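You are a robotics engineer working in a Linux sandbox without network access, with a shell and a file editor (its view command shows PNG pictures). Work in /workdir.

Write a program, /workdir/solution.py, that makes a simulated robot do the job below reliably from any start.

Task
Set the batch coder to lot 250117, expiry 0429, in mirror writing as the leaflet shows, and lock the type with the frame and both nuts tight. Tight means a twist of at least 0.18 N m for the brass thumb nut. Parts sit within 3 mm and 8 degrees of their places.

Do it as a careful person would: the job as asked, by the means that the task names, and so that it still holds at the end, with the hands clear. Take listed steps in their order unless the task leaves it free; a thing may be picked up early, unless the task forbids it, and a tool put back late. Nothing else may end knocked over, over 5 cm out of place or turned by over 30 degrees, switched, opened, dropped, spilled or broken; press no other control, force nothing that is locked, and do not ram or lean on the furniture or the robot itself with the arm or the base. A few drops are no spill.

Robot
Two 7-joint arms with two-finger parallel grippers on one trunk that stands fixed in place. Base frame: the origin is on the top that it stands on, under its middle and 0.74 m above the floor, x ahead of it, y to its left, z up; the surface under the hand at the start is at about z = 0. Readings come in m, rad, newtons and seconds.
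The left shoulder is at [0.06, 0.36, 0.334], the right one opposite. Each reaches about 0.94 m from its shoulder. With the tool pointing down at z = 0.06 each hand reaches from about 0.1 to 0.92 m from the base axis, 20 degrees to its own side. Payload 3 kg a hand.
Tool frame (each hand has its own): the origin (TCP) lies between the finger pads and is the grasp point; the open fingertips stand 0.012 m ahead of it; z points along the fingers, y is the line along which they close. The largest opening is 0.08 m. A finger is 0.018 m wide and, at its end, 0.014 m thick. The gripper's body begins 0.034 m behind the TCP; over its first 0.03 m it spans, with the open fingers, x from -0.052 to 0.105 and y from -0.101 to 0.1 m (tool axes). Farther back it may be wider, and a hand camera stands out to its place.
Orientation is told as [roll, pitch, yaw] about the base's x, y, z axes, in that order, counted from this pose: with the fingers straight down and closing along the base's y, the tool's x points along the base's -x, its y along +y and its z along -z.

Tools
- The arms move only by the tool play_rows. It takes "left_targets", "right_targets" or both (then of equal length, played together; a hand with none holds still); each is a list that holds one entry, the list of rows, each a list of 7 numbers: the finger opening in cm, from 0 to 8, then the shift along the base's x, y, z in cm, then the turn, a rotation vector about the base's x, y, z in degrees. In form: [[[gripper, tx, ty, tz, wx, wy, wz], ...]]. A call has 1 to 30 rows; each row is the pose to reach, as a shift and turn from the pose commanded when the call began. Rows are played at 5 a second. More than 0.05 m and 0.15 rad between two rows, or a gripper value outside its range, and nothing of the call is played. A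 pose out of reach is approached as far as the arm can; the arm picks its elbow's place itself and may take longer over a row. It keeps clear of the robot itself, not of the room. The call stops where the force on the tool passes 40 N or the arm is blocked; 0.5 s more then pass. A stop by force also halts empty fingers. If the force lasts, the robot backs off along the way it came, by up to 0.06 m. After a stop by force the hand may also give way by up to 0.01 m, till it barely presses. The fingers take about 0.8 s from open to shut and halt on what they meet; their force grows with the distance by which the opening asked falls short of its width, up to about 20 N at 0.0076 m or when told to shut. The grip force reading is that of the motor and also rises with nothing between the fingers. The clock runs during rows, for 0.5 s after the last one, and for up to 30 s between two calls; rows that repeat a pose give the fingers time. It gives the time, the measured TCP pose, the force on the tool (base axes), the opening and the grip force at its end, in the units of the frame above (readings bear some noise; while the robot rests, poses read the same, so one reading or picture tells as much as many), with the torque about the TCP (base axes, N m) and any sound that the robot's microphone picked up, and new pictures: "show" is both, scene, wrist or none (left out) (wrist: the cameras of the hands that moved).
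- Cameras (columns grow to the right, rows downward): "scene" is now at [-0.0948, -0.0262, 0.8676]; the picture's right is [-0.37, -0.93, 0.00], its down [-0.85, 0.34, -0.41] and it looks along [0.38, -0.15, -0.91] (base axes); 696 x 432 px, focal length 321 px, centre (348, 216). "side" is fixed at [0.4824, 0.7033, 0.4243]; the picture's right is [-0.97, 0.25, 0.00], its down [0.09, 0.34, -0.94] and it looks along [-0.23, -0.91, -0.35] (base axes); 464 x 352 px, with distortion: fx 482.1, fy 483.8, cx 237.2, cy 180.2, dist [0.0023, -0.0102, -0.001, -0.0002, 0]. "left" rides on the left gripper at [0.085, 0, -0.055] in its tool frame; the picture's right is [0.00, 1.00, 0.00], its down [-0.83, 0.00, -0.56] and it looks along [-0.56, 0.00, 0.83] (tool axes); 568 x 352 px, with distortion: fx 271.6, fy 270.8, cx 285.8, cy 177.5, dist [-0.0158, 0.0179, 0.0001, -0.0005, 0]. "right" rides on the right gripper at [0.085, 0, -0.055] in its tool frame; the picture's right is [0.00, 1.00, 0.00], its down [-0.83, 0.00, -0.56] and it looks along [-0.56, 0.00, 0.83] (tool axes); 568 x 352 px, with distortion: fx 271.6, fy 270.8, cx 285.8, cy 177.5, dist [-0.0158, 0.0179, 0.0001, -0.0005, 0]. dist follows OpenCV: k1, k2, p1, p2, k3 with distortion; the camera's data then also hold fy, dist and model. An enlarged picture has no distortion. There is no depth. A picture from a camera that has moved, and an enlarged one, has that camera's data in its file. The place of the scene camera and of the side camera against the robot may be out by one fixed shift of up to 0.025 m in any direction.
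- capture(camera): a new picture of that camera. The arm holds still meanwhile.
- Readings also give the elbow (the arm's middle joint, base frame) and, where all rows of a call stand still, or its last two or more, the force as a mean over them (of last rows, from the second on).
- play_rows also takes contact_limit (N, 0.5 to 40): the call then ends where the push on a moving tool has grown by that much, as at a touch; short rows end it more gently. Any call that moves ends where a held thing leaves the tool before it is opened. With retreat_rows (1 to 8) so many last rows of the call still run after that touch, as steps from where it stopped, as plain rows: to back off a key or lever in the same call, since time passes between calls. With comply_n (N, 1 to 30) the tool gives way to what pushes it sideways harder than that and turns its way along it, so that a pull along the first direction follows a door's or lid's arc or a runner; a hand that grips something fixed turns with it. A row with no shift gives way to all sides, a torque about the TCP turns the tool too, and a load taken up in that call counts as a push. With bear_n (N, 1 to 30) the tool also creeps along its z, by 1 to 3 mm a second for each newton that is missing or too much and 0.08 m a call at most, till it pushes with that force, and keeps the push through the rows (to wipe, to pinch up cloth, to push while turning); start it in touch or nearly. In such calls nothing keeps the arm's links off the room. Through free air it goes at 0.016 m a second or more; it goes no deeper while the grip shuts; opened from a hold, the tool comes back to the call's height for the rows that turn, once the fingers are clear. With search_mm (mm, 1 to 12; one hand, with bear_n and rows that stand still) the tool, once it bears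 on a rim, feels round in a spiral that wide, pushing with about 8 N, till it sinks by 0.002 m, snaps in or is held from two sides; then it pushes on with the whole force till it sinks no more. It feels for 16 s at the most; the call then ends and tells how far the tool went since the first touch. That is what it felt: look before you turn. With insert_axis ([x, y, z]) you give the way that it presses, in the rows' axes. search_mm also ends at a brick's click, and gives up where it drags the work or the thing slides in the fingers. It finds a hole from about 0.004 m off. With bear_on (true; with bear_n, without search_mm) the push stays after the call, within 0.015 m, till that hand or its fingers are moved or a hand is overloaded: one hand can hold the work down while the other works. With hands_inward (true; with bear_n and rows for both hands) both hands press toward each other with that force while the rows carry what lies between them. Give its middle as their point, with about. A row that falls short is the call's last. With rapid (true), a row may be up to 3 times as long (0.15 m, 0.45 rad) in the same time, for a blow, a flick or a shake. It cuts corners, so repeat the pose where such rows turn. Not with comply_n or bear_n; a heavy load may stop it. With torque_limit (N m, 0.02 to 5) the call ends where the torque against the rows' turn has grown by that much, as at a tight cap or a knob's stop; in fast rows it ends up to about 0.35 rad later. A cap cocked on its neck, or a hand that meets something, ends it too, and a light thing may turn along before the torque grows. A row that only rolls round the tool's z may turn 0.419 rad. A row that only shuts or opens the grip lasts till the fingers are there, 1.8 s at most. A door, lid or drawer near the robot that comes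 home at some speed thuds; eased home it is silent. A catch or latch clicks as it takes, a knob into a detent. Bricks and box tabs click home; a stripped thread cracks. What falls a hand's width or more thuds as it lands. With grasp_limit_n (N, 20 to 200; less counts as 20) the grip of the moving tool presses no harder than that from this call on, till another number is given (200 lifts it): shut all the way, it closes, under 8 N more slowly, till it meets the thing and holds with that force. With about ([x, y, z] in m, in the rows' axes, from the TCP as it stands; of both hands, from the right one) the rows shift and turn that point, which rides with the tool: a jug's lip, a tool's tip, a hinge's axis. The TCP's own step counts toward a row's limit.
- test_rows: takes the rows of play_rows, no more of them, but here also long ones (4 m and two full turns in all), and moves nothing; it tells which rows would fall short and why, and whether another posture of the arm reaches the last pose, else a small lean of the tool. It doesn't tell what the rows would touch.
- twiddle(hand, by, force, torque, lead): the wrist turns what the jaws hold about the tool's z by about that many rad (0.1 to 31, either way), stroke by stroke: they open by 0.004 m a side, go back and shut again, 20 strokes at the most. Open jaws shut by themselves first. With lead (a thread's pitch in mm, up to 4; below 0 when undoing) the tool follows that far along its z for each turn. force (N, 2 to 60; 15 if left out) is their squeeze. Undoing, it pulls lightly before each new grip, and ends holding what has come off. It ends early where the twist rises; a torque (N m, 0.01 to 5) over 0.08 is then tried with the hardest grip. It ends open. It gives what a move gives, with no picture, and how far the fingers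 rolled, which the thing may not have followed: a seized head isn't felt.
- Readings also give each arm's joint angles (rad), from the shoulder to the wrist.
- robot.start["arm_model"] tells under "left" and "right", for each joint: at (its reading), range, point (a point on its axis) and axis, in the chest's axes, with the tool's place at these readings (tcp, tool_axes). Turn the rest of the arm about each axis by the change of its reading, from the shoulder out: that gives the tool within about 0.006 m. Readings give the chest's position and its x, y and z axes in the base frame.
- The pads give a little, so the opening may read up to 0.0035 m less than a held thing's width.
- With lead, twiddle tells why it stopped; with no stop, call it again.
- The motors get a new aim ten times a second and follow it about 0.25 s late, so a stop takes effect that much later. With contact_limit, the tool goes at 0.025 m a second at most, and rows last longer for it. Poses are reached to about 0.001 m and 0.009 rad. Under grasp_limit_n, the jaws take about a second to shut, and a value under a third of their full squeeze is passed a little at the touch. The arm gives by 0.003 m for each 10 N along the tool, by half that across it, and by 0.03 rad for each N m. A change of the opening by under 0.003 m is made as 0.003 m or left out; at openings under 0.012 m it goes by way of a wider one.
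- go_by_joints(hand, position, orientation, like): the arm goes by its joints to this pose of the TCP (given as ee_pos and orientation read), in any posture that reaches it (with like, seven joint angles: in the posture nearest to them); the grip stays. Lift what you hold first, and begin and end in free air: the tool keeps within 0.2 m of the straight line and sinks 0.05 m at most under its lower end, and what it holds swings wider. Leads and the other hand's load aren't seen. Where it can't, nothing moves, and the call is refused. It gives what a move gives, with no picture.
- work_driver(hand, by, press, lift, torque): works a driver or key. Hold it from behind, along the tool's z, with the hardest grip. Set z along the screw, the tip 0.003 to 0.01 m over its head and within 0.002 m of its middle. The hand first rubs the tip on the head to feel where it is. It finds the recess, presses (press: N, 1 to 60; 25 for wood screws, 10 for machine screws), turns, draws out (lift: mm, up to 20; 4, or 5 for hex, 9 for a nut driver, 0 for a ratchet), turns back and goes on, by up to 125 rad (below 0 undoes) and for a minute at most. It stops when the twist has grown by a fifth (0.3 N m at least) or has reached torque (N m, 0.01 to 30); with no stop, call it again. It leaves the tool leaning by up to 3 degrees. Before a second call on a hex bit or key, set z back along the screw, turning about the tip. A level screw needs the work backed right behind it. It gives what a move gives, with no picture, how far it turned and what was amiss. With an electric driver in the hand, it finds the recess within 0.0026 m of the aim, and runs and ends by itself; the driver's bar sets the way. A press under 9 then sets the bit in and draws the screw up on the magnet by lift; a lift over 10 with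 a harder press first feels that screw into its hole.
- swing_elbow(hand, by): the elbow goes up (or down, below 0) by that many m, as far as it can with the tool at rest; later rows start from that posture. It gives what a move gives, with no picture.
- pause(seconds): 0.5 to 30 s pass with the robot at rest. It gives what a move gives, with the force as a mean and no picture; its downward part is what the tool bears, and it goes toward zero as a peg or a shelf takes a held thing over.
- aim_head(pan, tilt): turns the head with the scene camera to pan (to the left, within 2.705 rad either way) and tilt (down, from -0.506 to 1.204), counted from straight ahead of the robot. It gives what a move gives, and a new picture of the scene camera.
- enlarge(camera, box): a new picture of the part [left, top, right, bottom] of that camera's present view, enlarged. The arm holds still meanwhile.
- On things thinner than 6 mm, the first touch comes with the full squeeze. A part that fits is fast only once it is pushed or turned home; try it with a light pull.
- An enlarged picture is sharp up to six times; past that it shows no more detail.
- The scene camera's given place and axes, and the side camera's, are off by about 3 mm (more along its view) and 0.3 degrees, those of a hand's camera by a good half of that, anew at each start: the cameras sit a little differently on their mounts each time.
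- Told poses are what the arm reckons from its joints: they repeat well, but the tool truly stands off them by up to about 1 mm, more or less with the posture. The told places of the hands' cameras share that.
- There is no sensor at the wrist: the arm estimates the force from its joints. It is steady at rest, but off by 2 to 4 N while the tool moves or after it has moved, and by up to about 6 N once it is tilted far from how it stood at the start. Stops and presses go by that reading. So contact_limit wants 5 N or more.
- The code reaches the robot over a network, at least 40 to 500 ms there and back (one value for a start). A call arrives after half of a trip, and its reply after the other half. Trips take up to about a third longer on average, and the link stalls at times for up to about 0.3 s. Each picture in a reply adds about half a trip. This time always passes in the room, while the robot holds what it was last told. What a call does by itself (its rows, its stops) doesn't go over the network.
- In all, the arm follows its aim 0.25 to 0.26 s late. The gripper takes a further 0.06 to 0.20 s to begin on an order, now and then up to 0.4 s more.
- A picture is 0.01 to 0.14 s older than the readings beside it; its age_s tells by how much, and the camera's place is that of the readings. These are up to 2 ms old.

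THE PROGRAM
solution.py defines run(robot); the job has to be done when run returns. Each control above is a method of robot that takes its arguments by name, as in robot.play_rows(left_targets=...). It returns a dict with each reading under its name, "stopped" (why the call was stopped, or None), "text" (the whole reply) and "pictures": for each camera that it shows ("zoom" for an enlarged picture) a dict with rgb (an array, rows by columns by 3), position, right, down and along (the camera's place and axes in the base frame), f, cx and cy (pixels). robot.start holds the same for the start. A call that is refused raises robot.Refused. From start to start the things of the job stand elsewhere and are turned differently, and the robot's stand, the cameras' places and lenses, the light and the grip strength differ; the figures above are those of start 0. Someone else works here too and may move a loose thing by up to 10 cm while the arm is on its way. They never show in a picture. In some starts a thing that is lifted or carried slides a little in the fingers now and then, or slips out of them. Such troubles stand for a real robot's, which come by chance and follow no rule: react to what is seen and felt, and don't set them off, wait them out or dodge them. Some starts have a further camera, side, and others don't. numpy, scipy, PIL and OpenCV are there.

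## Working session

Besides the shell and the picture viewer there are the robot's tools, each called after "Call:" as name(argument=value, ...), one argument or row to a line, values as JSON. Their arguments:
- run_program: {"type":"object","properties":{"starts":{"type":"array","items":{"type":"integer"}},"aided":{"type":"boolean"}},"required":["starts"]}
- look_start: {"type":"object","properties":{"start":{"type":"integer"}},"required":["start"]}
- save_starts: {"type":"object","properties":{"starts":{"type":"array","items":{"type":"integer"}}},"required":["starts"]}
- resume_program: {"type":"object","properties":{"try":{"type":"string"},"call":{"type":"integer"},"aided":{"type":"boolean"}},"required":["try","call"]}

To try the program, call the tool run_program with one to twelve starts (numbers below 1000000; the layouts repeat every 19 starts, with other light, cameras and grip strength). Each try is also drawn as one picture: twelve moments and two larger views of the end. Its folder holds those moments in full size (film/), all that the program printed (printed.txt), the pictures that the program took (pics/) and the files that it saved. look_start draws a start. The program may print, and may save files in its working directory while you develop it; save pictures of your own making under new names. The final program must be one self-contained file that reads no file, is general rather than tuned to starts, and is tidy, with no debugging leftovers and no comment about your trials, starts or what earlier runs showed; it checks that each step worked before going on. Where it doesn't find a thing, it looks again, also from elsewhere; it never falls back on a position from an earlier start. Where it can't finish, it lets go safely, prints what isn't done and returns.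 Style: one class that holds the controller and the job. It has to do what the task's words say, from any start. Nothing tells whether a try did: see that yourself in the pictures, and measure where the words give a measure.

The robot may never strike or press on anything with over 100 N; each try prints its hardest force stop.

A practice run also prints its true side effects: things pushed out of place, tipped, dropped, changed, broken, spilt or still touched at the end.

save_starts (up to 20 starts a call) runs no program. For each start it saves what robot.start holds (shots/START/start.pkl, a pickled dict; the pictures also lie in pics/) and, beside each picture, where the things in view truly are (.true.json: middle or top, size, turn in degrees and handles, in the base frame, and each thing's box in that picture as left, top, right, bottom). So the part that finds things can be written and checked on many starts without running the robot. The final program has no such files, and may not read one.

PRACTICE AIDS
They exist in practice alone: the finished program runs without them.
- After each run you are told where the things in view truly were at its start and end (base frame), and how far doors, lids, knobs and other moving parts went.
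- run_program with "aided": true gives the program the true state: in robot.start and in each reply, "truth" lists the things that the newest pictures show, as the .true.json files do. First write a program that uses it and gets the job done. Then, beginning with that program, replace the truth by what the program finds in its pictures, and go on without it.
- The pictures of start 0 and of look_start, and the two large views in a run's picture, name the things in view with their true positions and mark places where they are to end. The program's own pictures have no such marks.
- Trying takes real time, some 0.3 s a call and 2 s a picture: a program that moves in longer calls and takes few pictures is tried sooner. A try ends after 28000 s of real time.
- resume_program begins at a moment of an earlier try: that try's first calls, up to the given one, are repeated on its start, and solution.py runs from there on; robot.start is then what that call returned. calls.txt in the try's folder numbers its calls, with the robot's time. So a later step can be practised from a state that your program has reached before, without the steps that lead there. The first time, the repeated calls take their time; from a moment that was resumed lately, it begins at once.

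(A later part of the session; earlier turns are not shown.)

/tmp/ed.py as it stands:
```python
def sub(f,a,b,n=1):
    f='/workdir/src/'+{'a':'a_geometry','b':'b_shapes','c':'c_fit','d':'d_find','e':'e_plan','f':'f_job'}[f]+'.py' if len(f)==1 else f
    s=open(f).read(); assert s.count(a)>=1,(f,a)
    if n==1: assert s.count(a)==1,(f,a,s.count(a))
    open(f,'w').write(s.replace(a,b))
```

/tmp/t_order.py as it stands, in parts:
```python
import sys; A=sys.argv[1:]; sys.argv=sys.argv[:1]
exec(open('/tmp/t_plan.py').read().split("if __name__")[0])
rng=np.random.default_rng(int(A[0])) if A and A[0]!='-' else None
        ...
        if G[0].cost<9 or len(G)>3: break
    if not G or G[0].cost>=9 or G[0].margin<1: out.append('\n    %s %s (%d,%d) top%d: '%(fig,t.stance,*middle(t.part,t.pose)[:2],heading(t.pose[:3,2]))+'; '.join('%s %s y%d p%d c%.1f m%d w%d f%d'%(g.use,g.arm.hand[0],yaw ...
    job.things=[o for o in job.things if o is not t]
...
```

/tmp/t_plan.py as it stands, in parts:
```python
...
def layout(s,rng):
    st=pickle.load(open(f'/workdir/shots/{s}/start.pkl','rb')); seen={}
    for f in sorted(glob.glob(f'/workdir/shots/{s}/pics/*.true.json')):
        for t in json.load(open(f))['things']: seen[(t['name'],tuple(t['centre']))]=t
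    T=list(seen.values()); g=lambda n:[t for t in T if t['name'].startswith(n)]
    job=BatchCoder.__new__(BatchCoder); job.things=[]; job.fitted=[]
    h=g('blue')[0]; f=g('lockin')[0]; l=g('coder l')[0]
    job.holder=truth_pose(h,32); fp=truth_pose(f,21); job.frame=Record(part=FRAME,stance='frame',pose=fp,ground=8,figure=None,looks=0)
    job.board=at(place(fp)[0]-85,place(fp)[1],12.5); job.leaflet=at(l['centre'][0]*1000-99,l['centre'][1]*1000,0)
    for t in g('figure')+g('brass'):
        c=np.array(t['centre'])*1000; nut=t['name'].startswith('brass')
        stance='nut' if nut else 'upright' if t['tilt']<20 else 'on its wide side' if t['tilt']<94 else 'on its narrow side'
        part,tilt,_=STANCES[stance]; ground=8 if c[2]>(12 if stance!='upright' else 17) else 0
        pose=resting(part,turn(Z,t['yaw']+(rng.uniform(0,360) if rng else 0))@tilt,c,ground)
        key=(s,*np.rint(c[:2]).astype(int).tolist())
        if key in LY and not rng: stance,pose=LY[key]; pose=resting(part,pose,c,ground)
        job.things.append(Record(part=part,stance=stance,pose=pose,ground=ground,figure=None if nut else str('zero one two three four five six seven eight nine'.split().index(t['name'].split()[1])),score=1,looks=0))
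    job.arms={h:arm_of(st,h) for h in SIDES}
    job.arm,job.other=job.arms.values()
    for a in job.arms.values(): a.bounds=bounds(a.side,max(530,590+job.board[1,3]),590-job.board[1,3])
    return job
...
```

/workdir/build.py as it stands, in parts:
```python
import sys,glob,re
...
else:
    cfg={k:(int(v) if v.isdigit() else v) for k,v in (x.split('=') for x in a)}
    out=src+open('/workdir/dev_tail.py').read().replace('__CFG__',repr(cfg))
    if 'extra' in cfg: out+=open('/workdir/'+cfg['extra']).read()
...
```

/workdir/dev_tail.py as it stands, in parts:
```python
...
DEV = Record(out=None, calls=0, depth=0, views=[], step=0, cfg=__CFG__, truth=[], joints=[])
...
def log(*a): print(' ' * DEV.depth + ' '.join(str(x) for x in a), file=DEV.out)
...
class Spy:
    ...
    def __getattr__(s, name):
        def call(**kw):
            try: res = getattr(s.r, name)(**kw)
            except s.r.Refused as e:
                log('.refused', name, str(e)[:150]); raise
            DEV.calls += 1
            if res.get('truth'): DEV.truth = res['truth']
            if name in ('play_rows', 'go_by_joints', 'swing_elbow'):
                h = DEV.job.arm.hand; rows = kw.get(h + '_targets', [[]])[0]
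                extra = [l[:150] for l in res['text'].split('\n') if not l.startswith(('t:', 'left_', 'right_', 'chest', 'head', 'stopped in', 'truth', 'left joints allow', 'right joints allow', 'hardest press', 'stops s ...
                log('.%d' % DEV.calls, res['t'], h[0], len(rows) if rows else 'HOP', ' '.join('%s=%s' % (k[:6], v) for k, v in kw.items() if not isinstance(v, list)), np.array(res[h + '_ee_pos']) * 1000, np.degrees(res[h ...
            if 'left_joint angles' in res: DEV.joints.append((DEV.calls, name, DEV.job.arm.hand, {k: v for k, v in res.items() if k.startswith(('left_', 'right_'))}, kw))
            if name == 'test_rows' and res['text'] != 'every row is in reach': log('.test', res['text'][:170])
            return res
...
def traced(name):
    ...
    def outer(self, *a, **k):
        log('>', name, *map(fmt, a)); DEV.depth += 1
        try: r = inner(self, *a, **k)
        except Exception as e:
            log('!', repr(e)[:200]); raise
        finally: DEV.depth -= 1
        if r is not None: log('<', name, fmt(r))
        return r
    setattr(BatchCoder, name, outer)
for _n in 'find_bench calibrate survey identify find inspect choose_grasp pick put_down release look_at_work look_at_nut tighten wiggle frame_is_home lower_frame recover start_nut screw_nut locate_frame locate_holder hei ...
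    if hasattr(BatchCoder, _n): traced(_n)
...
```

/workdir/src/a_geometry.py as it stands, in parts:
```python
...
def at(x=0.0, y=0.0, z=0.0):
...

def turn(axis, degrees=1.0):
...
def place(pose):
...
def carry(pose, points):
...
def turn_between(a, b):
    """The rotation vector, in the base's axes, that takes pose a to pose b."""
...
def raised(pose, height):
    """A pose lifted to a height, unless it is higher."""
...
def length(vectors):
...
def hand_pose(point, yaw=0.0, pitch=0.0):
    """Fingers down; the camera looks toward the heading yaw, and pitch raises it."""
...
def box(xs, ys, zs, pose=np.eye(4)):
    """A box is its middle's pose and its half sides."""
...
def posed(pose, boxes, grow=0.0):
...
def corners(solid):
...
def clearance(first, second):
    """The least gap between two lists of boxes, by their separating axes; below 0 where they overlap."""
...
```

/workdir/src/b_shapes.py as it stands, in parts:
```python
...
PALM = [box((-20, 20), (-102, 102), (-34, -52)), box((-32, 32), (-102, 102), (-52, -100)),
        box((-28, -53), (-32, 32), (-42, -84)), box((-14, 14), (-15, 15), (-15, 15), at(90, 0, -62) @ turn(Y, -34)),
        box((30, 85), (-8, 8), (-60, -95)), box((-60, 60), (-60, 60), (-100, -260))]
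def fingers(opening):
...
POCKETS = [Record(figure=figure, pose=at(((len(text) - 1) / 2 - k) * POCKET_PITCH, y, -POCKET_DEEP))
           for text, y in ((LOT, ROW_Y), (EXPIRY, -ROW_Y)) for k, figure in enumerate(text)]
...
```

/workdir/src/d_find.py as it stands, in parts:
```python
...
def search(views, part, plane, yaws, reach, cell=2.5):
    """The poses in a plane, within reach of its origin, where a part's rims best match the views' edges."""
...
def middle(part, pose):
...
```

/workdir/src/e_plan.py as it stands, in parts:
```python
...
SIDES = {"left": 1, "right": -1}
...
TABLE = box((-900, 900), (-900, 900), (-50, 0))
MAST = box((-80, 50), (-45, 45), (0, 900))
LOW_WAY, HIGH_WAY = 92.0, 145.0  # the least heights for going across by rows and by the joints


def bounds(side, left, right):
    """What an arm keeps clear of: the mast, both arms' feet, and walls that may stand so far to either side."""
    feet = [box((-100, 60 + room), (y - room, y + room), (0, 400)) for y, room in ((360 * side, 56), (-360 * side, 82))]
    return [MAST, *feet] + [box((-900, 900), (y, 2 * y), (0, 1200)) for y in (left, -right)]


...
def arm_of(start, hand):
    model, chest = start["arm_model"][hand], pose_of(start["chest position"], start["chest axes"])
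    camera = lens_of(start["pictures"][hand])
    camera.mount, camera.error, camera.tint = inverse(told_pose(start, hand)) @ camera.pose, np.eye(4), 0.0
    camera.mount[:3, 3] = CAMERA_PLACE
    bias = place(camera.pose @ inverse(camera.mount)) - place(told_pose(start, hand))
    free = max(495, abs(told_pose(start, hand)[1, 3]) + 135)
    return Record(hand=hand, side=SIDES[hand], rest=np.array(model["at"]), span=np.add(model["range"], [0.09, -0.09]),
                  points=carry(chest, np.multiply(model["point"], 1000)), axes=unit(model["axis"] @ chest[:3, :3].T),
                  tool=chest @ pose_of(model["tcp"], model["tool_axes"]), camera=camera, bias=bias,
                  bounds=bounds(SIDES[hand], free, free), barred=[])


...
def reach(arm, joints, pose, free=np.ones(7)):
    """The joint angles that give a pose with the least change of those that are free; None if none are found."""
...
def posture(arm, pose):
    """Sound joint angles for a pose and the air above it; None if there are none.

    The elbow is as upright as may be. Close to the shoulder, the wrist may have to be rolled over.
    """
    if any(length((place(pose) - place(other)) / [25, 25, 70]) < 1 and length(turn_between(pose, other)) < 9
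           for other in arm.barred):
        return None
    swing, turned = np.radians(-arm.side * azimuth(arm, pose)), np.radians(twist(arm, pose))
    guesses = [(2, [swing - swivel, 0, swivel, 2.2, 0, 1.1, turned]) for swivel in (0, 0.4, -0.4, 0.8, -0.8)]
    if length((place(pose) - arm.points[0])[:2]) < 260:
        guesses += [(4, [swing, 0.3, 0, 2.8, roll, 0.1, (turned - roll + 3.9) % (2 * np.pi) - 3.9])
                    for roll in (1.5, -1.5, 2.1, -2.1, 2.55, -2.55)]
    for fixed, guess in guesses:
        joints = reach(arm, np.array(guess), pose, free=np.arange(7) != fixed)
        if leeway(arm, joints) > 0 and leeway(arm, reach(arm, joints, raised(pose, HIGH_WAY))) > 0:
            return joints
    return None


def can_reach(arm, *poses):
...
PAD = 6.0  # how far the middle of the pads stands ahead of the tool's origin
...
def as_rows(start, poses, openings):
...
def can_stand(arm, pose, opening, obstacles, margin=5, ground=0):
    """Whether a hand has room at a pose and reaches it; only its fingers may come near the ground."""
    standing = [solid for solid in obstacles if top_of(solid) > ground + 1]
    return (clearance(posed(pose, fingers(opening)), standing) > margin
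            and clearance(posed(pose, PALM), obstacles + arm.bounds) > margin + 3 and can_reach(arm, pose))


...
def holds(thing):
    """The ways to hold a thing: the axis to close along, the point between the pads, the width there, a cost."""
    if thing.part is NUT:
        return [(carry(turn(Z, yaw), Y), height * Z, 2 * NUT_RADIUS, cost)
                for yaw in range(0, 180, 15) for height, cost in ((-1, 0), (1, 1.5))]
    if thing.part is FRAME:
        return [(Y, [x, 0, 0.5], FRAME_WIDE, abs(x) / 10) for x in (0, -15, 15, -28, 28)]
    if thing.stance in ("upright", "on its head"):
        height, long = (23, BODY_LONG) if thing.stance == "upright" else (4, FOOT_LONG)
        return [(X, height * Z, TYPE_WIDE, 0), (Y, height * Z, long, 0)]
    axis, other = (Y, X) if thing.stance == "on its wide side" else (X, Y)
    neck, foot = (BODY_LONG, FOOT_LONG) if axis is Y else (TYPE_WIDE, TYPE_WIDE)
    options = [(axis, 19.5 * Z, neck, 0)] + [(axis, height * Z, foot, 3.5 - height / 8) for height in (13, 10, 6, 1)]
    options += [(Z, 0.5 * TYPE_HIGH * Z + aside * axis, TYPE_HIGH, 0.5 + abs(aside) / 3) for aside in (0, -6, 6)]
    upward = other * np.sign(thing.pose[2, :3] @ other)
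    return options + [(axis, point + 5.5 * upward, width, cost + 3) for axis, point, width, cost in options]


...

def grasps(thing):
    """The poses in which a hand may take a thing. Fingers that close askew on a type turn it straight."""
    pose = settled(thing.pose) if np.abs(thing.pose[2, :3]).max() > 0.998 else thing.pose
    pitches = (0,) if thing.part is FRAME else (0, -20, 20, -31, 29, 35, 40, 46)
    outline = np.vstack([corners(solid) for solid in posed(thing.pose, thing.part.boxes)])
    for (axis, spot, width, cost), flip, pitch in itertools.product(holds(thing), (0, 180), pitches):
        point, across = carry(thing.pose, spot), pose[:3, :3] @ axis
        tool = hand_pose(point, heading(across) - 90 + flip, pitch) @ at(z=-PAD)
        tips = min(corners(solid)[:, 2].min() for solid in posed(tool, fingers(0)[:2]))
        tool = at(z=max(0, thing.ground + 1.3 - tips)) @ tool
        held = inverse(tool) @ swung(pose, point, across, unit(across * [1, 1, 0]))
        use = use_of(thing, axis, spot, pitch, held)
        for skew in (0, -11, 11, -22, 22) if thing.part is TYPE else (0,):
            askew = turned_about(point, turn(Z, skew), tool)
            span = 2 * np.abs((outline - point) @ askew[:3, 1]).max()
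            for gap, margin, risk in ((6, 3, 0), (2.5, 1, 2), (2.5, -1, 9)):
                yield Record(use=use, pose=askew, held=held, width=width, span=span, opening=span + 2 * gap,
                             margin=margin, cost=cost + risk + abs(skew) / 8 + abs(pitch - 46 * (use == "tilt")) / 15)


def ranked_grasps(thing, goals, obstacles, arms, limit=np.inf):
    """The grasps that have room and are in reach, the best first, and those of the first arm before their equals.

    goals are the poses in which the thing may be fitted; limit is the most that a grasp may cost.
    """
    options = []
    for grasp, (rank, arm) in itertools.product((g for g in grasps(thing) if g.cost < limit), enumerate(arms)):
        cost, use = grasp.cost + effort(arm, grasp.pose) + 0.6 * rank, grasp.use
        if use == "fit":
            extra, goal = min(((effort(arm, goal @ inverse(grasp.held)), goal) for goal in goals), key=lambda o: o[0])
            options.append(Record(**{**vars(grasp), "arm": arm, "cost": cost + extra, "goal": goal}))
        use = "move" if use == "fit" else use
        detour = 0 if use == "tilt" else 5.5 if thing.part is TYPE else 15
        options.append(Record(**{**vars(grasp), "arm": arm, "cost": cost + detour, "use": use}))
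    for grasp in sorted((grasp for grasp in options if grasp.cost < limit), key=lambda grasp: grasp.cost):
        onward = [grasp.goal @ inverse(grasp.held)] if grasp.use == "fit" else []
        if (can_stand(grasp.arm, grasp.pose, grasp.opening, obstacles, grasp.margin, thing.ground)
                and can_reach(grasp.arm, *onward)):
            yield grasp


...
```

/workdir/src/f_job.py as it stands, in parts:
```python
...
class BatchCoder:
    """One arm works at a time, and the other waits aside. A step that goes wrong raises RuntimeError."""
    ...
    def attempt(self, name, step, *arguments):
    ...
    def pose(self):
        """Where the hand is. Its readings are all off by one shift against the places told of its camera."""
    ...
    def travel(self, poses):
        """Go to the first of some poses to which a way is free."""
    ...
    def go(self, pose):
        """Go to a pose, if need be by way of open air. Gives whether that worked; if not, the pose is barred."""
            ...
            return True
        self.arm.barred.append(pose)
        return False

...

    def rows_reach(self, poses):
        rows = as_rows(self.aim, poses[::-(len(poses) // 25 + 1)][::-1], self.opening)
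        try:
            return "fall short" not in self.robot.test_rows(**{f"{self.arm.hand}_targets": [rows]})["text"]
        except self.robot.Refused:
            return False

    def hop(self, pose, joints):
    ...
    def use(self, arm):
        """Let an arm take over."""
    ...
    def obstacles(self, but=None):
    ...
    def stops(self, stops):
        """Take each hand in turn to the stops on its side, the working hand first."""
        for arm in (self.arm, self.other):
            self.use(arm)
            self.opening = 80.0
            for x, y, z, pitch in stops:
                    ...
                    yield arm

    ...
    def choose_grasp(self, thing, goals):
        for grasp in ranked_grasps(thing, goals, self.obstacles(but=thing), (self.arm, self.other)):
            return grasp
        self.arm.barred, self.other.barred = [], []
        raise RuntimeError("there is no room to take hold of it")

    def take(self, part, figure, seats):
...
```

Call:
run_program(
  starts=[1],
)

```text
start 1: the program ran to its end; ended at 36 s after 133 calls; force stops 0; side effects: none; picture: runs/031_start1/film.png
truly, at the start (base frame, m): blue type holder middle [0.27, 0.08, 0.029], turned -90.0 degrees; figure zero type middle [0.351, 0.388, 0.021], turned 101.0 degrees; figure zero type middle [0.464, 0.102, 0.007], turned 5.0 degrees; figure one type middle [0.463, 0.235, 0.007], turned 177.0 degrees; figure one type middle [0.177, 0.357, 0.021], turned -26.0 degrees; figure two type middle [0.187, 0.18, 0.021], turned 87.0 degrees; figure two type middle [0.16, 0.13, 0.021], turned -82.0 degrees; figure four type middle [0.377, -0.045, 0.021], turned -72.0 degrees; figure five type middle [0.287, -0.269, 0.007], turned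 41.0 degrees; figure seven type middle [0.183, 0.021, 0.021], turned -94.0 degrees; figure nine type middle [0.159, -0.07, 0.021], turned 113.0 degrees; locking frame middle [0.385, 0.08, 0.019], turned -90.0 degrees; brass thumb nut middle [0.359, 0.227, 0.014], turned 138.0 degrees; brass thumb nut middle [0.408, 0.193, 0.014], turned 86.0 degrees; coder leaflet middle [0.575, 0.08, 0.133], turned -90.0 degrees; coder work board middle [0.3, 0.08, 0.008], turned -90.0 degrees
truly, at the end (base frame, m): blue type holder middle [0.27, 0.08, 0.029], turned -90.0 degrees; figure zero type middle [0.351, 0.388, 0.021], turned 101.0 degrees; figure zero type middle [0.464, 0.102, 0.007], turned 5.0 degrees; figure one type middle [0.463, 0.235, 0.007], turned 177.0 degrees; figure one type middle [0.177, 0.357, 0.021], turned -26.0 degrees; figure two type middle [0.187, 0.18, 0.021], turned 87.0 degrees; figure two type middle [0.16, 0.13, 0.021], turned -82.0 degrees; figure four type middle [0.377, -0.045, 0.021], turned -72.0 degrees; figure five type middle [0.287, -0.269, 0.007], turned 41.0 degrees; figure seven type middle [0.183, 0.021, 0.021], turned -94.0 degrees; figure nine type middle [0.159, -0.07, 0.021], turned 113.0 degrees; locking frame middle [0.385, 0.08, 0.019], turned -90.0 degrees; brass thumb nut middle [0.359, 0.227, 0.014], turned 138.0 degrees; brass thumb nut middle [0.408, 0.193, 0.014], turned 86.0 degrees; coder leaflet middle [0.575, 0.08, 0.133], turned -90.0 degrees; coder work board middle [0.3, 0.08, 0.008], turned -90.0 degrees
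```

```bash
cd /workdir && cat > /tmp/o4.py <<'E'
import sys; sys.path.insert(0,'/workdir')
from devlib import *
O=pickle.load(open('/workdir/runs/031_start1/oracle.pkl','rb'))
L=lambda t:'OK' if 'every' in t else 'ot' if 'another' in t else ' b' if 'body' in t else ' a' if 'other arm' in t else ' j'
D={o[:4]:L(o[6]) for o in O}
for h in ('right','left'):
  for roll in (0,-20,20):
    print(h,roll,'    '+' '.join('%3d'%y for y in range(0,360,15)))
    for p in (-31,-20,0,20,35,46,55):
        r=['%3s'%D.get((h,y,p,roll),'') for y in range(0,360,15)]
        if ''.join(r).strip(): print('%*d'%(len(h)+5+len(str(roll)),p),' '.join(r))
E
python3 /tmp/o4.py
```

```text
right 0       0  15  30  45  60  75  90 105 120 135 150 165 180 195 210 225 240 255 270 285 300 315 330 345
        -31                                       a   b   b   b   b   b   a                                
        -20                                       b   b   a   b   b   b                                    
          0                                                   b                                            
         35   b   b   b   b                                                                       b   b   b
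         46   b   j   j   j                                                                   a   b   b   b
         55  OK   j   j   j   j                                                               b   b   b  OK
right -20       0  15  30  45  60  75  90 105 120 135 150 165 180 195 210 225 240 255 270 285 300 315 330 345
          -31                                   b       b       b       a                                    
          -20                                           b       b       b                                    
            0                                                   b                                            
           20           b                                                                                    
           35   b       b       b                                                                            
           46   b       b       b                                                                       b    
           55  ot       j       j                                                                       b    
right 20       0  15  30  45  60  75  90 105 120 135 150 165 180 195 210 225 240 255 270 285 300 315 330 345
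         -31                                           b       b       b       b                            
         -20                                           b       b       b                                    
           0                                                   j                                            
          20                                                                                           b    
          35   j                                                                               b       b    
          46   j       j                                                                       b       b    
          55   j       j                                                                       b      OK    
left 0       0  15  30  45  60  75  90 105 120 135 150 165 180 195 210 225 240 255 270 285 300 315 330 345
       -20                                           b   b   b   b   b   b   b                            
         0                                                   b                                            
        20               a   a                                                                            
        35   b   b   b   a   a                                                                   b   b   b
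        46   b   b   b   b   b   b                                                               b   b   b
left -20       0  15  30  45  60  75  90 105 120 135 150 165 180 195 210 225 240 255 270 285 300 315 330 345
         -20                                   b       b       b       b                                    
           0                                           b       b                                            
          20           a       b                                                                            
left 20       0  15  30  45  60  75  90 105 120 135 150 165 180 195 210 225 240 255 270 285 300 315 330 345
        -20                                                   b       b       b                            
          0                                                   b       a                               a    
         20                                                                                   b       b    
```

```bash
cd /workdir && cat > x3.py <<'E'
def run_(self):
    out=[]; pr=[]
    small=[box((-100,112),(y-52,y+52),(0,400)) for y in (360,-360)]
    def test(arm,poses):
        try: return self.robot.r.test_rows(**{f'{arm.hand}_targets':[as_rows(self.aim,poses,35)]})['text']
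        except self.robot.Refused as e: return 'REF '+str(e)
    for arm in (self.other,self.arm):
        self.use(arm)
        self.travel([hand_pose((400,100*arm.side,200))])
        pt=np.array({'right':(183,-335,10),'left':(177,357,31)}[arm.hand])
        for yaw in range(0,360,15):
          for pitch in (-31,-20,-10,0,20,35,40,46,55):
                p=hand_pose(pt,yaw,pitch)@at(z=-PAD)
                c=clearance(posed(p,PALM),small)
                if c<0 or min(corners(s)[:,2].min() for s in posed(p,PALM))<3: continue
                out.append((arm.hand,yaw,pitch,0,p,c,test(arm,[at(x=100,z=50)@p,p])))
        if arm.hand=='left':
          for y in (-335,-280,-390):
           for z in (10,60):
            for yaw,pitch in ((0,0),(0,20),(0,40),(0,55),(0,70),(-180,0),(-180,-20),(-180,-31),(-180,-50),(-90,0)):
                p=hand_pose((100,y,z),yaw,pitch)@at(z=-PAD)
                pr.append((y,z,yaw,pitch,test(arm,[at(x=250,y=200,z=50)@hand_pose((100,y,z),yaw/2,pitch),at(x=250)@p,p])))
    pickle.dump(out,open('oracle.pkl','wb')); pickle.dump(pr,open('probe.pkl','wb'))
BatchCoder.run=run_
E
python3 build.py extra=x3.py
```

```text
1569 lines
```

Call:
run_program(
  starts=[9],
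)

```text
start 9: the program ran to its end; ended at 37 s after 161 calls; force stops 0; side effects: none; picture: runs/032_start9/film.png
truly, at the start (base frame, m): blue type holder middle [0.32, -0.12, 0.029], turned -90.0 degrees; figure zero type middle [0.465, 0.111, 0.021], turned -10.0 degrees; figure zero type middle [0.498, -0.005, 0.021], turned -60.0 degrees; figure one type middle [0.444, -0.233, 0.021], turned -5.0 degrees; figure one type middle [0.29, 0.231, 0.007], turned -144.0 degrees; figure two type middle [0.212, 0.116, 0.021], turned 13.0 degrees; figure two type middle [0.205, 0.18, 0.021], turned -76.0 degrees; figure four type middle [0.516, -0.169, 0.01], turned -88.0 degrees; figure five type middle [0.46, -0.352, 0.021], turned -84.0 degrees; figure seven type middle [0.255, -0.244, 0.021], turned 95.0 degrees; figure nine type middle [0.187, -0.335, 0.007], turned -1.0 degrees; locking frame middle [0.435, -0.12, 0.019], turned -90.0 degrees; brass thumb nut middle [0.368, 0.062, 0.014], turned 115.0 degrees; brass thumb nut middle [0.412, -0.3, 0.014], turned -166.0 degrees; coder leaflet middle [0.625, -0.12, 0.133], turned -90.0 degrees; figure three type middle [0.345, -0.289, 0.021], turned -88.0 degrees
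truly, at the end (base frame, m): blue type holder middle [0.32, -0.12, 0.029], turned -90.0 degrees; figure zero type middle [0.465, 0.111, 0.021], turned -10.0 degrees; figure zero type middle [0.498, -0.005, 0.021], turned -60.0 degrees; figure one type middle [0.444, -0.233, 0.021], turned -5.0 degrees; figure one type middle [0.29, 0.231, 0.007], turned -144.0 degrees; figure two type middle [0.212, 0.116, 0.021], turned 13.0 degrees; figure two type middle [0.205, 0.18, 0.021], turned -76.0 degrees; figure four type middle [0.516, -0.169, 0.01], turned -88.0 degrees; figure five type middle [0.46, -0.352, 0.021], turned -84.0 degrees; figure seven type middle [0.255, -0.244, 0.021], turned 95.0 degrees; figure nine type middle [0.187, -0.335, 0.007], turned -1.0 degrees; locking frame middle [0.435, -0.12, 0.019], turned -90.0 degrees; brass thumb nut middle [0.368, 0.062, 0.014], turned 115.0 degrees; brass thumb nut middle [0.412, -0.3, 0.014], turned -166.0 degrees; coder work board middle [0.35, -0.12, 0.008], turned -90.0 degrees; coder leaflet middle [0.625, -0.12, 0.133], turned -90.0 degrees
```

```bash
cd /workdir && sed -i 's/031_start1/032_start9/; s/for roll in (0,-20,20)/for roll in (0,)/; s/(-31,-20,0,20,35,46,55)/(-31,-20,-10,0,20,35,40,46,55)/' /tmp/o4.py && python3 /tmp/o4.py; python3 - <<'E'
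import pickle,re
P=pickle.load(open('/workdir/runs/032_start9/probe.pkl','rb'))
last=None
for y,z,yaw,p,t in P:
    if (y,z)!=last: print('\n',y,z,end=': '); last=(y,z)
    m=re.search(r'row ([\d, ]+) \(row \d+: (.*?); short by ([\d.]+) m',t)
    print('y%d p%d'%(yaw,p), (m.group(1) if m.group(1)!='3' else '')+' %s %.0f'%(m.group(2)[-4:],100+1000*float(m.group(3))) if m else t[:20],end=' | ')
E
```

```text
right 0       0  15  30  45  60  75  90 105 120 135 150 165 180 195 210 225 240 255 270 285 300 315 330 345
        -20                                           j   j   b   b   b   j   j                            
        -10                                           j   j   b   b   b                                    
          0                                                   j   j                                        
         20               j   j                                                                            
         35   b   b   b   b   b                                                                   b   b   b
         40   b   b   b   b   b   b                                                               b   b   b
         46   b   b   b   b   b   b                                                               b   b   b
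left 0       0  15  30  45  60  75  90 105 120 135 150 165 180 195 210 225 240 255 270 285 300 315 330 345
       -31                                       b   b   b   b   j   j   j                                
       -20                                       b   j   b   b   j   j                                    
       -10                                               b   b   b                                        
         0                                                   b                                            
        35   j   j   j   b                                                                       b   j   j
        40   b   b   b   j                                                                   j   j   b   b
        46   b   b   b   b                                                                   b   b   b   b
        55  OK  OK   b   b   b                                                               b   b   b  OK

 -335 10: y0 p0  body 271 | y0 p20  body 239 | y0 p40 2, 3 ched 129 | y0 p55 2, 3 ched 168 | y0 p70 2, 3 ched 211 | y-180 p0  body 214 | y-180 p-20  body 194 | y-180 p-31 2, 3 ched 105 | y-180 p-50 2, 3 ched 125 | y-90 p0  body 265 | 
 -335 60: y0 p0  body 271 | y0 p20  body 234 | y0 p40 2, 3 ched 121 | y0 p55 2, 3 ched 158 | y0 p70 2, 3 ched 196 | y-180 p0  body 214 | y-180 p-20  body 194 | y-180 p-31  body 181 | y-180 p-50 2, 3 ched 122 | y-90 p0  body 264 | 
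 -280 10: y0 p0  body 248 | y0 p20  body 217 | y0 p40  body 178 | y0 p55 2, 3 ched 116 | y0 p70 2, 3 ched 159 | y-180 p0  body 195 | y-180 p-20  body 175 | y-180 p-31  body 162 | y-180 p-50  body 148 | y-90 p0  body 242 | 
 -280 60: y0 p0  body 248 | y0 p20  body 213 | y0 p40  body 172 | y0 p55 2, 3 ched 105 | y0 p70 2, 3 ched 143 | y-180 p0  body 195 | y-180 p-20  body 175 | y-180 p-31  body 172 | y-180 p-50  body 171 | y-90 p0  body 242 | 
 -390 10: y0 p0 2, 3 ched 105 | y0 p20 2, 3 ched 138 | y0 p40 2, 3 ched 182 | y0 p55 2, 3 ched 220 | y0 p70 2, 3 ched 261 | y-180 p0 2, 3 ched 106 | y-180 p-20 2, 3 ched 126 | y-180 p-31 2, 3 ched 136 | y-180 p-50 2, 3 ched 148 | y-90 p0 2, 3 ched 106 | 
 -390 60: y0 p0  body 269 | y0 p20 2, 3 ched 132 | y0 p40 2, 3 ched 175 | y0 p55 2, 3 ched 211 | y0 p70 2, 3 ched 248 | y-180 p0   arm 225 | y-180 p-20 2, 3 ched 122 | y-180 p-31 2, 3 ched 131 | y-180 p-50 2, 3 ched 145 | y-90 p0  body 261 | 
```

```bash
cd /workdir && python3 - <<'E'
exec(open('/tmp/ed.py').read())
sub('e','''    """Sound joint angles for a pose and the air above it; None if there are none.

    The elbow is as upright as may be. Close to the shoulder, the wrist may have to be rolled over.
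    """
''','''    """Sound joint angles for a pose and the air above it, with the elbow as upright as may be; else None."""
''')
sub('e','''    guesses = [(2, [swing - swivel, 0, swivel, 2.2, 0, 1.1, turned]) for swivel in (0, 0.4, -0.4, 0.8, -0.8)]
    if length((place(pose) - arm.points[0])[:2]) < 260:
        guesses += [(4, [swing, 0.3, 0, 2.8, roll, 0.1, (turned - roll + 3.9) % (2 * np.pi) - 3.9])
                    for roll in (1.5, -1.5, 2.1, -2.1, 2.55, -2.55)]
    for fixed, guess in guesses:
        joints = reach(arm, np.array(guess), pose, free=np.arange(7) != fixed)
''','''    for swivel in (0, 0.4, -0.4, 0.8, -0.8):
        joints = reach(arm, np.array([swing - swivel, 0, swivel, 2.2, 0, 1.1, turned]), pose, free=np.arange(7) != 2)
''')
sub('e','''MAST = box((-80, 50), (-45, 45), (0, 900))
''','''TRUNK = [box((-80, 50), (-45, 45), (0, 900))] + [box((-100, 110), (y - 50, y + 50), (0, 400)) for y in (-360, 360)]
FEET = [box((-96, 96), (-26, 26), (0, 170), at(60, y) @ turn(Z, yaw))  # the robot keeps its hands out of these
        for y in (-360, 360) for yaw in range(-60, 91, 30)]
''')
sub('e','''def bounds(side, left, right):
    """What an arm keeps clear of: the mast, both arms' feet, and walls that may stand so far to either side."""
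    feet = [box((-100, 60 + room), (y - room, y + room), (0, 400)) for y, room in ((360 * side, 56), (-360 * side, 82))]
    return [MAST, *feet] + [box''','''def bounds(left, right):
    """What an arm keeps clear of: the trunk, and walls that may stand so far to either side."""
    return TRUNK + [box''')
sub('e',"bounds(SIDES[hand], free, free)","bounds(free, free)")
sub('e',"obstacles + arm.bounds) > margin + 3","obstacles + arm.bounds + FEET) > margin + 3")
sub('f','''        for arm in (self.arm, self.other):
            arm.bounds = bounds(arm.side, max(530, 590 + board[1, 3]), 590 - board[1, 3])
''','''        self.arm.bounds = self.other.bounds = bounds(max(530, 590 + board[1, 3]), 590 - board[1, 3])
''')
sub('/tmp/t_plan.py',"bounds(a.side,max","bounds(max")
sub('e',"(0, -20, 20, -31, 29, 35, 40, 46)","(0, -20, 20, -26, -31, 30, 40, 46, 54)")
sub('e','''        return [(X, height * Z, TYPE_WIDE, 0), (Y, height * Z, long, 0)]
''','''        return [(axis, (height + higher * thing.pose[2, 2]) * Z, width, higher)
                for axis, width in ((X, TYPE_WIDE), (Y, long)) for higher in (0, 2)]
''')
sub('/tmp/t_order.py',"g.arm.bounds)","FEET)")
E
python3 /tmp/t_order.py | cut -c1-220
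```

```text
0 
    7 upright (218,-399) top0: move l y215 p-26 c11.6 m3 w17 f7; move l y215 p-31 c11.7 m3 w17 f13; move r y306 p54 c12.1 m3 w13 f30; move r y306 p46 c12.1 m3 w13 f27 
    9 on its wide side (188,-282) top95: move l y196 p-20 c18.2 m1 w25 f8; move l y196 p-26 c18.5 m1 w25 f13; move l y5 p40 c25.3 m-1 w25 f5
1 
    5 on its wide side (287,-269) top-131: move l y250 p0 c11.0 m3 w17 f30; move l y250 p-20 c11.2 m3 w17 f30; move l y228 p0 c13.3 m1 w17 f30; move l y239 p20 c14.3 m1 w17 f12 
    1 upright (177,357) top0: move l y356 p54 c24.1 m-1 w17 f3; move r y356 p54 c25.8 m-1 w17 f3 
    1 on its wide side (463,235) top0: move l y179 p30 c13.2 m1 w22 f97; move r y179 p30 c14.0 m1 w22 f97; move l y359 p-20 c14.5 m1 w22 f128; move r y359 p-20 c16.3 m1 w22 f128 
    0 on its wide side (464,102) top1: move l y1 p-20 c13.7 m1 w22 f192; move l y181 p30 c14.4 m1 w22 f167; move r y1 p-20 c14.7 m1 w22 f192; move r y181 p30 c15.3 m1 w22 f167
2 
    1 upright (217,362) top0: move l y13 p46 c11.1 m3 w17 f27; move l y24 p46 c12.6 m3 w17 f27; move r y193 p-20 c12.7 m3 w17 f20; move r y193 p-26 c13.2 m3 w17 f27
3
4 
    2 upright (211,295) top0: move r y164 p-20 c10.2 m3 w13 f30; move r y164 p-26 c10.5 m3 w13 f30; move r y153 p0 c10.7 m3 w13 f6; move r y344 p30 c10.7 m3 w13 f6 
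    7 upright (234,-320) top0: move l y226 p-20 c9.5 m3 w13 f30; move l y226 p-26 c9.6 m3 w13 f30; move l y226 p-31 c9.7 m3 w13 f30; move l y215 p0 c10.6 m3 w13 f9
5 
    9 upright (225,-320) top0: move l y237 p-20 c10.7 m3 w17 f15; move l y237 p-26 c10.8 m3 w17 f22; move l y158 p-20 c11.2 m3 w13 f25; move l y338 p20 c11.2 m3 w13 f6
6 
    2 upright (224,376) top0: move l y43 p54 c11.3 m3 w17 f30; move l y43 p46 c11.4 m3 w17 f30; move r y132 p-31 c11.4 m3 w13 f10; move l y324 p46 c12.9 m3 w13 f30 
    1 upright (206,278) top0: move r y104 p-20 c9.0 m3 w17 f10; move r y104 p-26 c9.2 m3 w17 f16; move r y104 p-31 c9.3 m3 w17 f21; move r y115 p-20 c10.5 m3 w17 f22 
    0 on its wide side (514,67) top4: move l y4 p-20 c14.1 m1 w22 f252; move l y184 p30 c14.4 m1 w22 f230; move r y4 p-20 c14.8 m1 w22 f252; move r y184 p30 c15.1 m1 w22 f230
7 
    2 upright (211,325) top0: move r y120 p-26 c11.5 m3 w17 f7; move l y20 p46 c11.5 m3 w13 f21; move r y120 p-31 c11.6 m3 w17 f13; move r y200 p-20 c11.9 m3 w13 f12
8
9 
    4 on its narrow side (516,-169) top1: move r y181 p30 c12.3 m1 w13 f168; move r y1 p-20 c12.7 m3 w13 f199; move l y181 p30 c12.8 m1 w13 f168; move l y1 p-20 c13.2 m3 w13 f199 
    9 on its wide side (187,-335) top-177: move l y182 p-26 c18.5 m1 w22 f6
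10
11
12
13 
    2 upright (227,354) top0: move l y48 p46 c11.7 m3 w13 f24; move r y126 p-26 c12.1 m3 w17 f8; move r y126 p-31 c12.2 m3 w17 f14; move r y137 p-20 c12.9 m1 w17 f18 
    1 upright (212,314) top0: move r y113 p-31 c9.9 m3 w17 f9; move r y124 p-20 c11.2 m3 w17 f14; move r y124 p-26 c11.3 m3 w17 f20; move l y23 p54 c11.6 m3 w13 f30
14 
    1 upright (206,298) top0: move r y117 p-20 c9.5 m3 w13 f10; move r y117 p-26 c9.6 m3 w13 f20; move r y117 p-31 c9.7 m3 w13 f26; move r y106 p-31 c11.0 m3 w13 f8
15
16 
    7 upright (217,-380) top0: move r y331 p54 c11.7 m3 w13 f30; move r y331 p46 c11.8 m3 w13 f20; move r y342 p54 c13.0 m3 w13 f30; move r y342 p46 c13.0 m3 w13 f25 
    9 on its wide side (183,-191) top138: move l y160 p0 c11.5 m1 w17 f7; move l y340 p0 c11.5 m1 w17 f7; move l y149 p0 c13.2 m1 w17 f11; move l y329 p0 c13.2 m1 w17 f11
17 
    1 upright (243,355) top0: move l y346 p46 c10.3 m3 w17 f30; move l y346 p40 c10.4 m3 w17 f30; fit r y166 p0 c10.5 m3 w17 f19; move r y346 p20 c11.6 m3 w17 f7
18
```

```bash
cd /workdir && python3 - <<'E'
exec(open('/tmp/ed.py').read())
sub('e',"box((-96, 96), (-26, 26), (0, 170)","box((-98, 98), (-26, 26), (0, 170)")
sub('e','''    return (clearance(posed(pose, fingers(opening)), standing) > margin
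            and clearance(posed(pose, PALM), obstacles + arm.bounds + FEET) > margin + 3 and can_reach(arm, pose))
''','''    palm = posed(pose, PALM)
    return (clearance(posed(pose, fingers(opening)), standing) > margin and clearance(palm, obstacles) > margin + 3
            and clearance(palm, arm.bounds + FEET) > 2 and can_reach(arm, pose))
''')
sub('e',"(0, -20, 20, -26, -31, 30, 40, 46, 54)","(0, -20, 20, -24, -28, -32, 30, 40, 46, 54, 58)")
sub('e','''def grasps(thing):
''','''def grasps(thing, limit):
''')
sub('e','''        point, across = carry(thing.pose, spot), pose[:3, :3] @ axis
''','''        if cost + min(abs(pitch), abs(pitch - 46)) / 15 > limit:
            continue
        point, across = carry(thing.pose, spot), pose[:3, :3] @ axis
''')
sub('e',"(g for g in grasps(thing) if g.cost < limit)","(g for g in grasps(thing, limit) if g.cost < limit)")
sub('f','''    def rows_reach(self, poses):
        rows = as_rows(self.aim, poses[::-(len(poses) // 25 + 1)][::-1], self.opening)
        try:
            return "fall short" not in self.robot.test_rows(**{f"{self.arm.hand}_targets": [rows]})["text"]
        except self.robot.Refused:
            return False
''','''    def rows_reach(self, poses, any_posture=False):
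        """Ask the robot whether it can follow the poses, or at least reach the last one somehow."""
        rows = as_rows(self.aim, poses[::-(len(poses) // 25 + 1)][::-1], self.opening)
        try:
            answer = self.robot.test_rows(**{f"{self.arm.hand}_targets": [rows]})["text"]
        except self.robot.Refused:
            return False
        return "fall short" not in answer or any_posture and "another posture" in answer
''')
sub('f','''        for grasp in ranked_grasps(thing, goals, self.obstacles(but=thing), (self.arm, self.other)):
            return grasp
''','''        for grasp in ranked_grasps(thing, goals, self.obstacles(but=thing), (self.arm, self.other)):
            if grasp.arm is not self.arm or self.rows_reach([raised(grasp.pose, LOW_WAY), grasp.pose], True):
                return grasp
            self.arm.barred.append(grasp.pose)
''')
sub('e','''length((place(pose) - place(other)) / [25, 25, 70]) < 1 and length(turn_between(pose, other)) < 9''','''length((place(pose) - place(other)) / [3, 3, 70]) < 1 and length(turn_between(pose, other)) < 3''')
E
python3 /tmp/t_order.py - 0 1 9 16 | cut -c1-220; sed -n '/^def holds/,/^def first_of/p' src/e_plan.py
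```

```text
0 
    7 upright (218,-399) top0: move l y215 p-24 c11.6 m3 w17 f3; move l y215 p-28 c11.7 m3 w17 f7; move l y215 p-32 c11.8 m3 w17 f12; move r y306 p54 c12.1 m3 w13 f30 
    9 on its wide side (188,-282) top95: move l y196 p-20 c18.2 m1 w25 f6; move l y196 p-24 c18.4 m1 w25 f10; move l y5 p40 c25.3 m-1 w25 f3; move l y196 p-28 c25.6 m-1 w25 f14
1 
    5 on its wide side (287,-269) top-131: move l y250 p0 c11.0 m3 w17 f30; move l y250 p-20 c11.2 m3 w17 f30; move l y228 p0 c13.3 m1 w17 f30; move l y239 p20 c14.3 m1 w17 f10 
    1 upright (177,357) top0: move l y334 p58 c16.5 m1 w17 f4; move r y334 p58 c16.9 m1 w17 f4 
    1 on its wide side (463,235) top0: move l y179 p30 c13.2 m1 w22 f96; move r y179 p30 c14.0 m1 w22 f96; move l y359 p-20 c14.5 m1 w22 f127; move r y359 p-20 c16.3 m1 w22 f127 
    0 on its wide side (464,102) top1: move l y1 p-20 c13.7 m1 w22 f191; move l y181 p30 c14.4 m1 w22 f166; move r y1 p-20 c14.7 m1 w22 f191; move r y181 p30 c15.3 m1 w22 f166
9 
    4 on its narrow side (516,-169) top1: move r y181 p30 c12.3 m1 w13 f166; move r y1 p-20 c12.7 m3 w13 f197; move l y181 p30 c12.8 m1 w13 f166; move l y1 p-20 c13.2 m3 w13 f197 
    9 on its wide side (187,-335) top-177: move l y182 p-24 c18.4 m1 w22 f2; move l y182 p-28 c25.2 m-1 w22 f4
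16 
    7 upright (217,-380) top0: move r y331 p54 c11.7 m3 w13 f30; move r y331 p46 c11.8 m3 w13 f19; move r y342 p54 c13.0 m3 w13 f30; move r y342 p46 c13.0 m3 w13 f23 
    9 on its wide side (183,-191) top138: move l y160 p0 c11.5 m1 w17 f5; move l y340 p0 c11.5 m1 w17 f5; move l y149 p0 c13.2 m1 w17 f9; move l y329 p0 c13.2 m1 w17 f9
def holds(thing):
    """The ways to hold a thing: the axis to close along, the point between the pads, the width there, a cost."""
    if thing.part is NUT:
        return [(carry(turn(Z, yaw), Y), height * Z, 2 * NUT_RADIUS, cost)
                for yaw in range(0, 180, 15) for height, cost in ((-1, 0), (1, 1.5))]
    if thing.part is FRAME:
        return [(Y, [x, 0, 0.5], FRAME_WIDE, abs(x) / 10) for x in (0, -15, 15, -28, 28)]
    if thing.stance in ("upright", "on its head"):
        height, long = (23, BODY_LONG) if thing.stance == "upright" else (4, FOOT_LONG)
        return [(axis, (height + higher * thing.pose[2, 2]) * Z, width, higher)
                for axis, width in ((X, TYPE_WIDE), (Y, long)) for higher in (0, 2)]
    axis, other = (Y, X) if thing.stance == "on its wide side" else (X, Y)
    neck, foot = (BODY_LONG, FOOT_LONG) if axis is Y else (TYPE_WIDE, TYPE_WIDE)
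    options = [(axis, 19.5 * Z, neck, 0)] + [(axis, height * Z, foot, 3.5 - height / 8) for height in (13, 10, 6, 1)]
    options += [(Z, 0.5 * TYPE_HIGH * Z + aside * axis, TYPE_HIGH, 0.5 + abs(aside) / 3) for aside in (0, -6, 6)]
    upward = other * np.sign(thing.pose[2, :3] @ other)
    return options + [(axis, point + 5.5 * upward, width, cost + 3) for axis, point, width, cost in options]


def use_of(thing, axis, point, pitch, held):
    """Whether a hand that holds a thing so can fit it, can tilt it toward upright, or can only move it."""
    if thing.part is not TYPE or thing.stance == "upright":
        return "fit" if pitch == 0 and axis is not X else "move"
    by_its_top = point[2] > 15 and abs(upright_pitch(held)) < 65 or thing.stance == "on its head"
    return "tilt" if pitch >= 40 and by_its_top else "move"


def grasps(thing, limit):
    """The poses in which a hand may take a thing. Fingers that close askew on a type turn it straight."""
    pose = settled(thing.pose) if np.abs(thing.pose[2, :3]).max() > 0.998 else thing.pose
    pitches = (0,) if thing.part is FRAME else (0, -20, 20, -24, -28, -32, 30, 40, 46, 54, 58)
    outline = np.vstack([corners(solid) for solid in posed(thing.pose, thing.part.boxes)])
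    for (axis, spot, width, cost), flip, pitch in itertools.product(holds(thing), (0, 180), pitches):
        if cost + min(abs(pitch), abs(pitch - 46)) / 15 > limit:
            continue
        point, across = carry(thing.pose, spot), pose[:3, :3] @ axis
        tool = hand_pose(point, heading(across) - 90 + flip, pitch) @ at(z=-PAD)
        tips = min(corners(solid)[:, 2].min() for solid in posed(tool, fingers(0)[:2]))
        tool = at(z=max(0, thing.ground + 1.3 - tips)) @ tool
        held = inverse(tool) @ swung(pose, point, across, unit(across * [1, 1, 0]))
        use = use_of(thing, axis, spot, pitch, held)
        for skew in (0, -11, 11, -22, 22) if thing.part is TYPE else (0,):
            askew = turned_about(point, turn(Z, skew), tool)
            span = 2 * np.abs((outline - point) @ askew[:3, 1]).max()
            for gap, margin, risk in ((6, 3, 0), (2.5, 1, 2), (2.5, -1, 9)):
                yield Record(use=use, pose=askew, held=held, width=width, span=span, opening=span + 2 * gap,
                             margin=margin, cost=cost + risk + abs(skew) / 8 + abs(pitch - 46 * (use == "tilt")) / 15)


def ranked_grasps(thing, goals, obstacles, arms, limit=np.inf):
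    """The grasps that have room and are in reach, the best first, and those of the first arm before their equals.

    goals are the poses in which the thing may be fitted; limit is the most that a grasp may cost.
    """
    options = []
    for grasp, (rank, arm) in itertools.product((g for g in grasps(thing, limit) if g.cost < limit), enumerate(arms)):
        cost, use = grasp.cost + effort(arm, grasp.pose) + 0.6 * rank, grasp.use
        if use == "fit":
            extra, goal = min(((effort(arm, goal @ inverse(grasp.held)), goal) for goal in goals), key=lambda o: o[0])
            options.append(Record(**{**vars(grasp), "arm": arm, "cost": cost + extra, "goal": goal}))
        use = "move" if use == "fit" else use
        detour = 0 if use == "tilt" else 5.5 if thing.part is TYPE else 15
        options.append(Record(**{**vars(grasp), "arm": arm, "cost": cost + detour, "use": use}))
    for grasp in sorted((grasp for grasp in options if grasp.cost < limit), key=lambda grasp: grasp.cost):
        onward = [grasp.goal @ inverse(grasp.held)] if grasp.use == "fit" else []
        if (can_stand(grasp.arm, grasp.pose, grasp.opening, obstacles, grasp.margin, thing.ground)
                and can_reach(grasp.arm, *onward)):
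            yield grasp


def first_of(options, trouble):
```

```bash
cd /workdir && python3 - <<'E'
exec(open('/tmp/ed.py').read())
sub('e','''    if any(length((place(pose) - place(other)) / [3, 3, 70]) < 1 and length(turn_between(pose, other)) < 3
           for other in arm.barred):
''','''    if any(length((place(pose) - place(other)) * [1, 1, 0.1]) < near and length(turn_between(pose, other)) < near
           for other, near in arm.barred):
''')
sub('f','''                return grasp
            self.arm.barred.append(grasp.pose)
''','''                return grasp
            self.arm.barred.append((grasp.pose, 3))
''')
sub('f',"self.arm.barred.append(pose)","self.arm.barred.append((pose, 9))")
sub('f',"            self.arm.barred.append(grasp.pose)\n","            self.arm.barred.append((grasp.pose, 9))\n")
sub('/workdir/dev_tail.py',"'find_bench calibrate","'go find_bench calibrate")
sub('/workdir/dev_tail.py',"if name == 'test_rows' and res['text'] != 'every row is in reach': log('.test', res['text'][:170])","if name == 'test_rows' and res['text'] != 'every row is in reach': log('.test', res['text'][28:230].replace('the arm would meet','').replace('reaches the last pose',''))")
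sub('/workdir/dev_tail.py','''        log('>', name, *map(fmt, a)); DEV.depth += 1
''','''        if name == 'go':
            r = inner(self, *a, **k)
            if not r: log('!go failed', *map(fmt, a))
            return r
        log('>', name, *map(fmt, a)); DEV.depth += 1
''')
E
cat > x2.py <<'E'
WORDS='zero one two three four five six seven eight nine'.split()
def run_(self):
    self.attempt('bench',self.find_bench)
    T={(t['name'],tuple(np.round(t['centre'],2))):t for tr in [self.robot.start.get('truth',[])]+[v.truth for v in DEV.views] for t in tr}
    odd=[(str(WORDS.index(t['name'].split()[1])),np.array(t['centre'])*1000) for t in T.values() if 'figure' in t['name'] and (abs(t['centre'][2]-0.021)>.002 or np.hypot(t['centre'][0]-.06,abs(t['centre'][1])-.36)<.168)]
    odd=sorted((o for o in odd if o[0] not in '38'),key=lambda o:-np.hypot(o[1][0]-60,abs(o[1][1])-360))
    log('odd',odd); free=list(POCKETS)
    for f,c in odd:
        hid=[t for t in self.things if t.figure==f and length((middle(t.part,t.pose)-c)[:2])>15]
        for t in hid: t.figure='3'
        p=[p for p in free if p.figure==f][0]; free=[q for q in free if q is not p]
        self.attempt('type '+f,self.set_type,p)
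        for t in hid: t.figure=f
    self.attempt('clear',self.clear_hands)
BatchCoder.run=run_
E
python3 build.py extra=x2.py
```

```text
1570 lines
```

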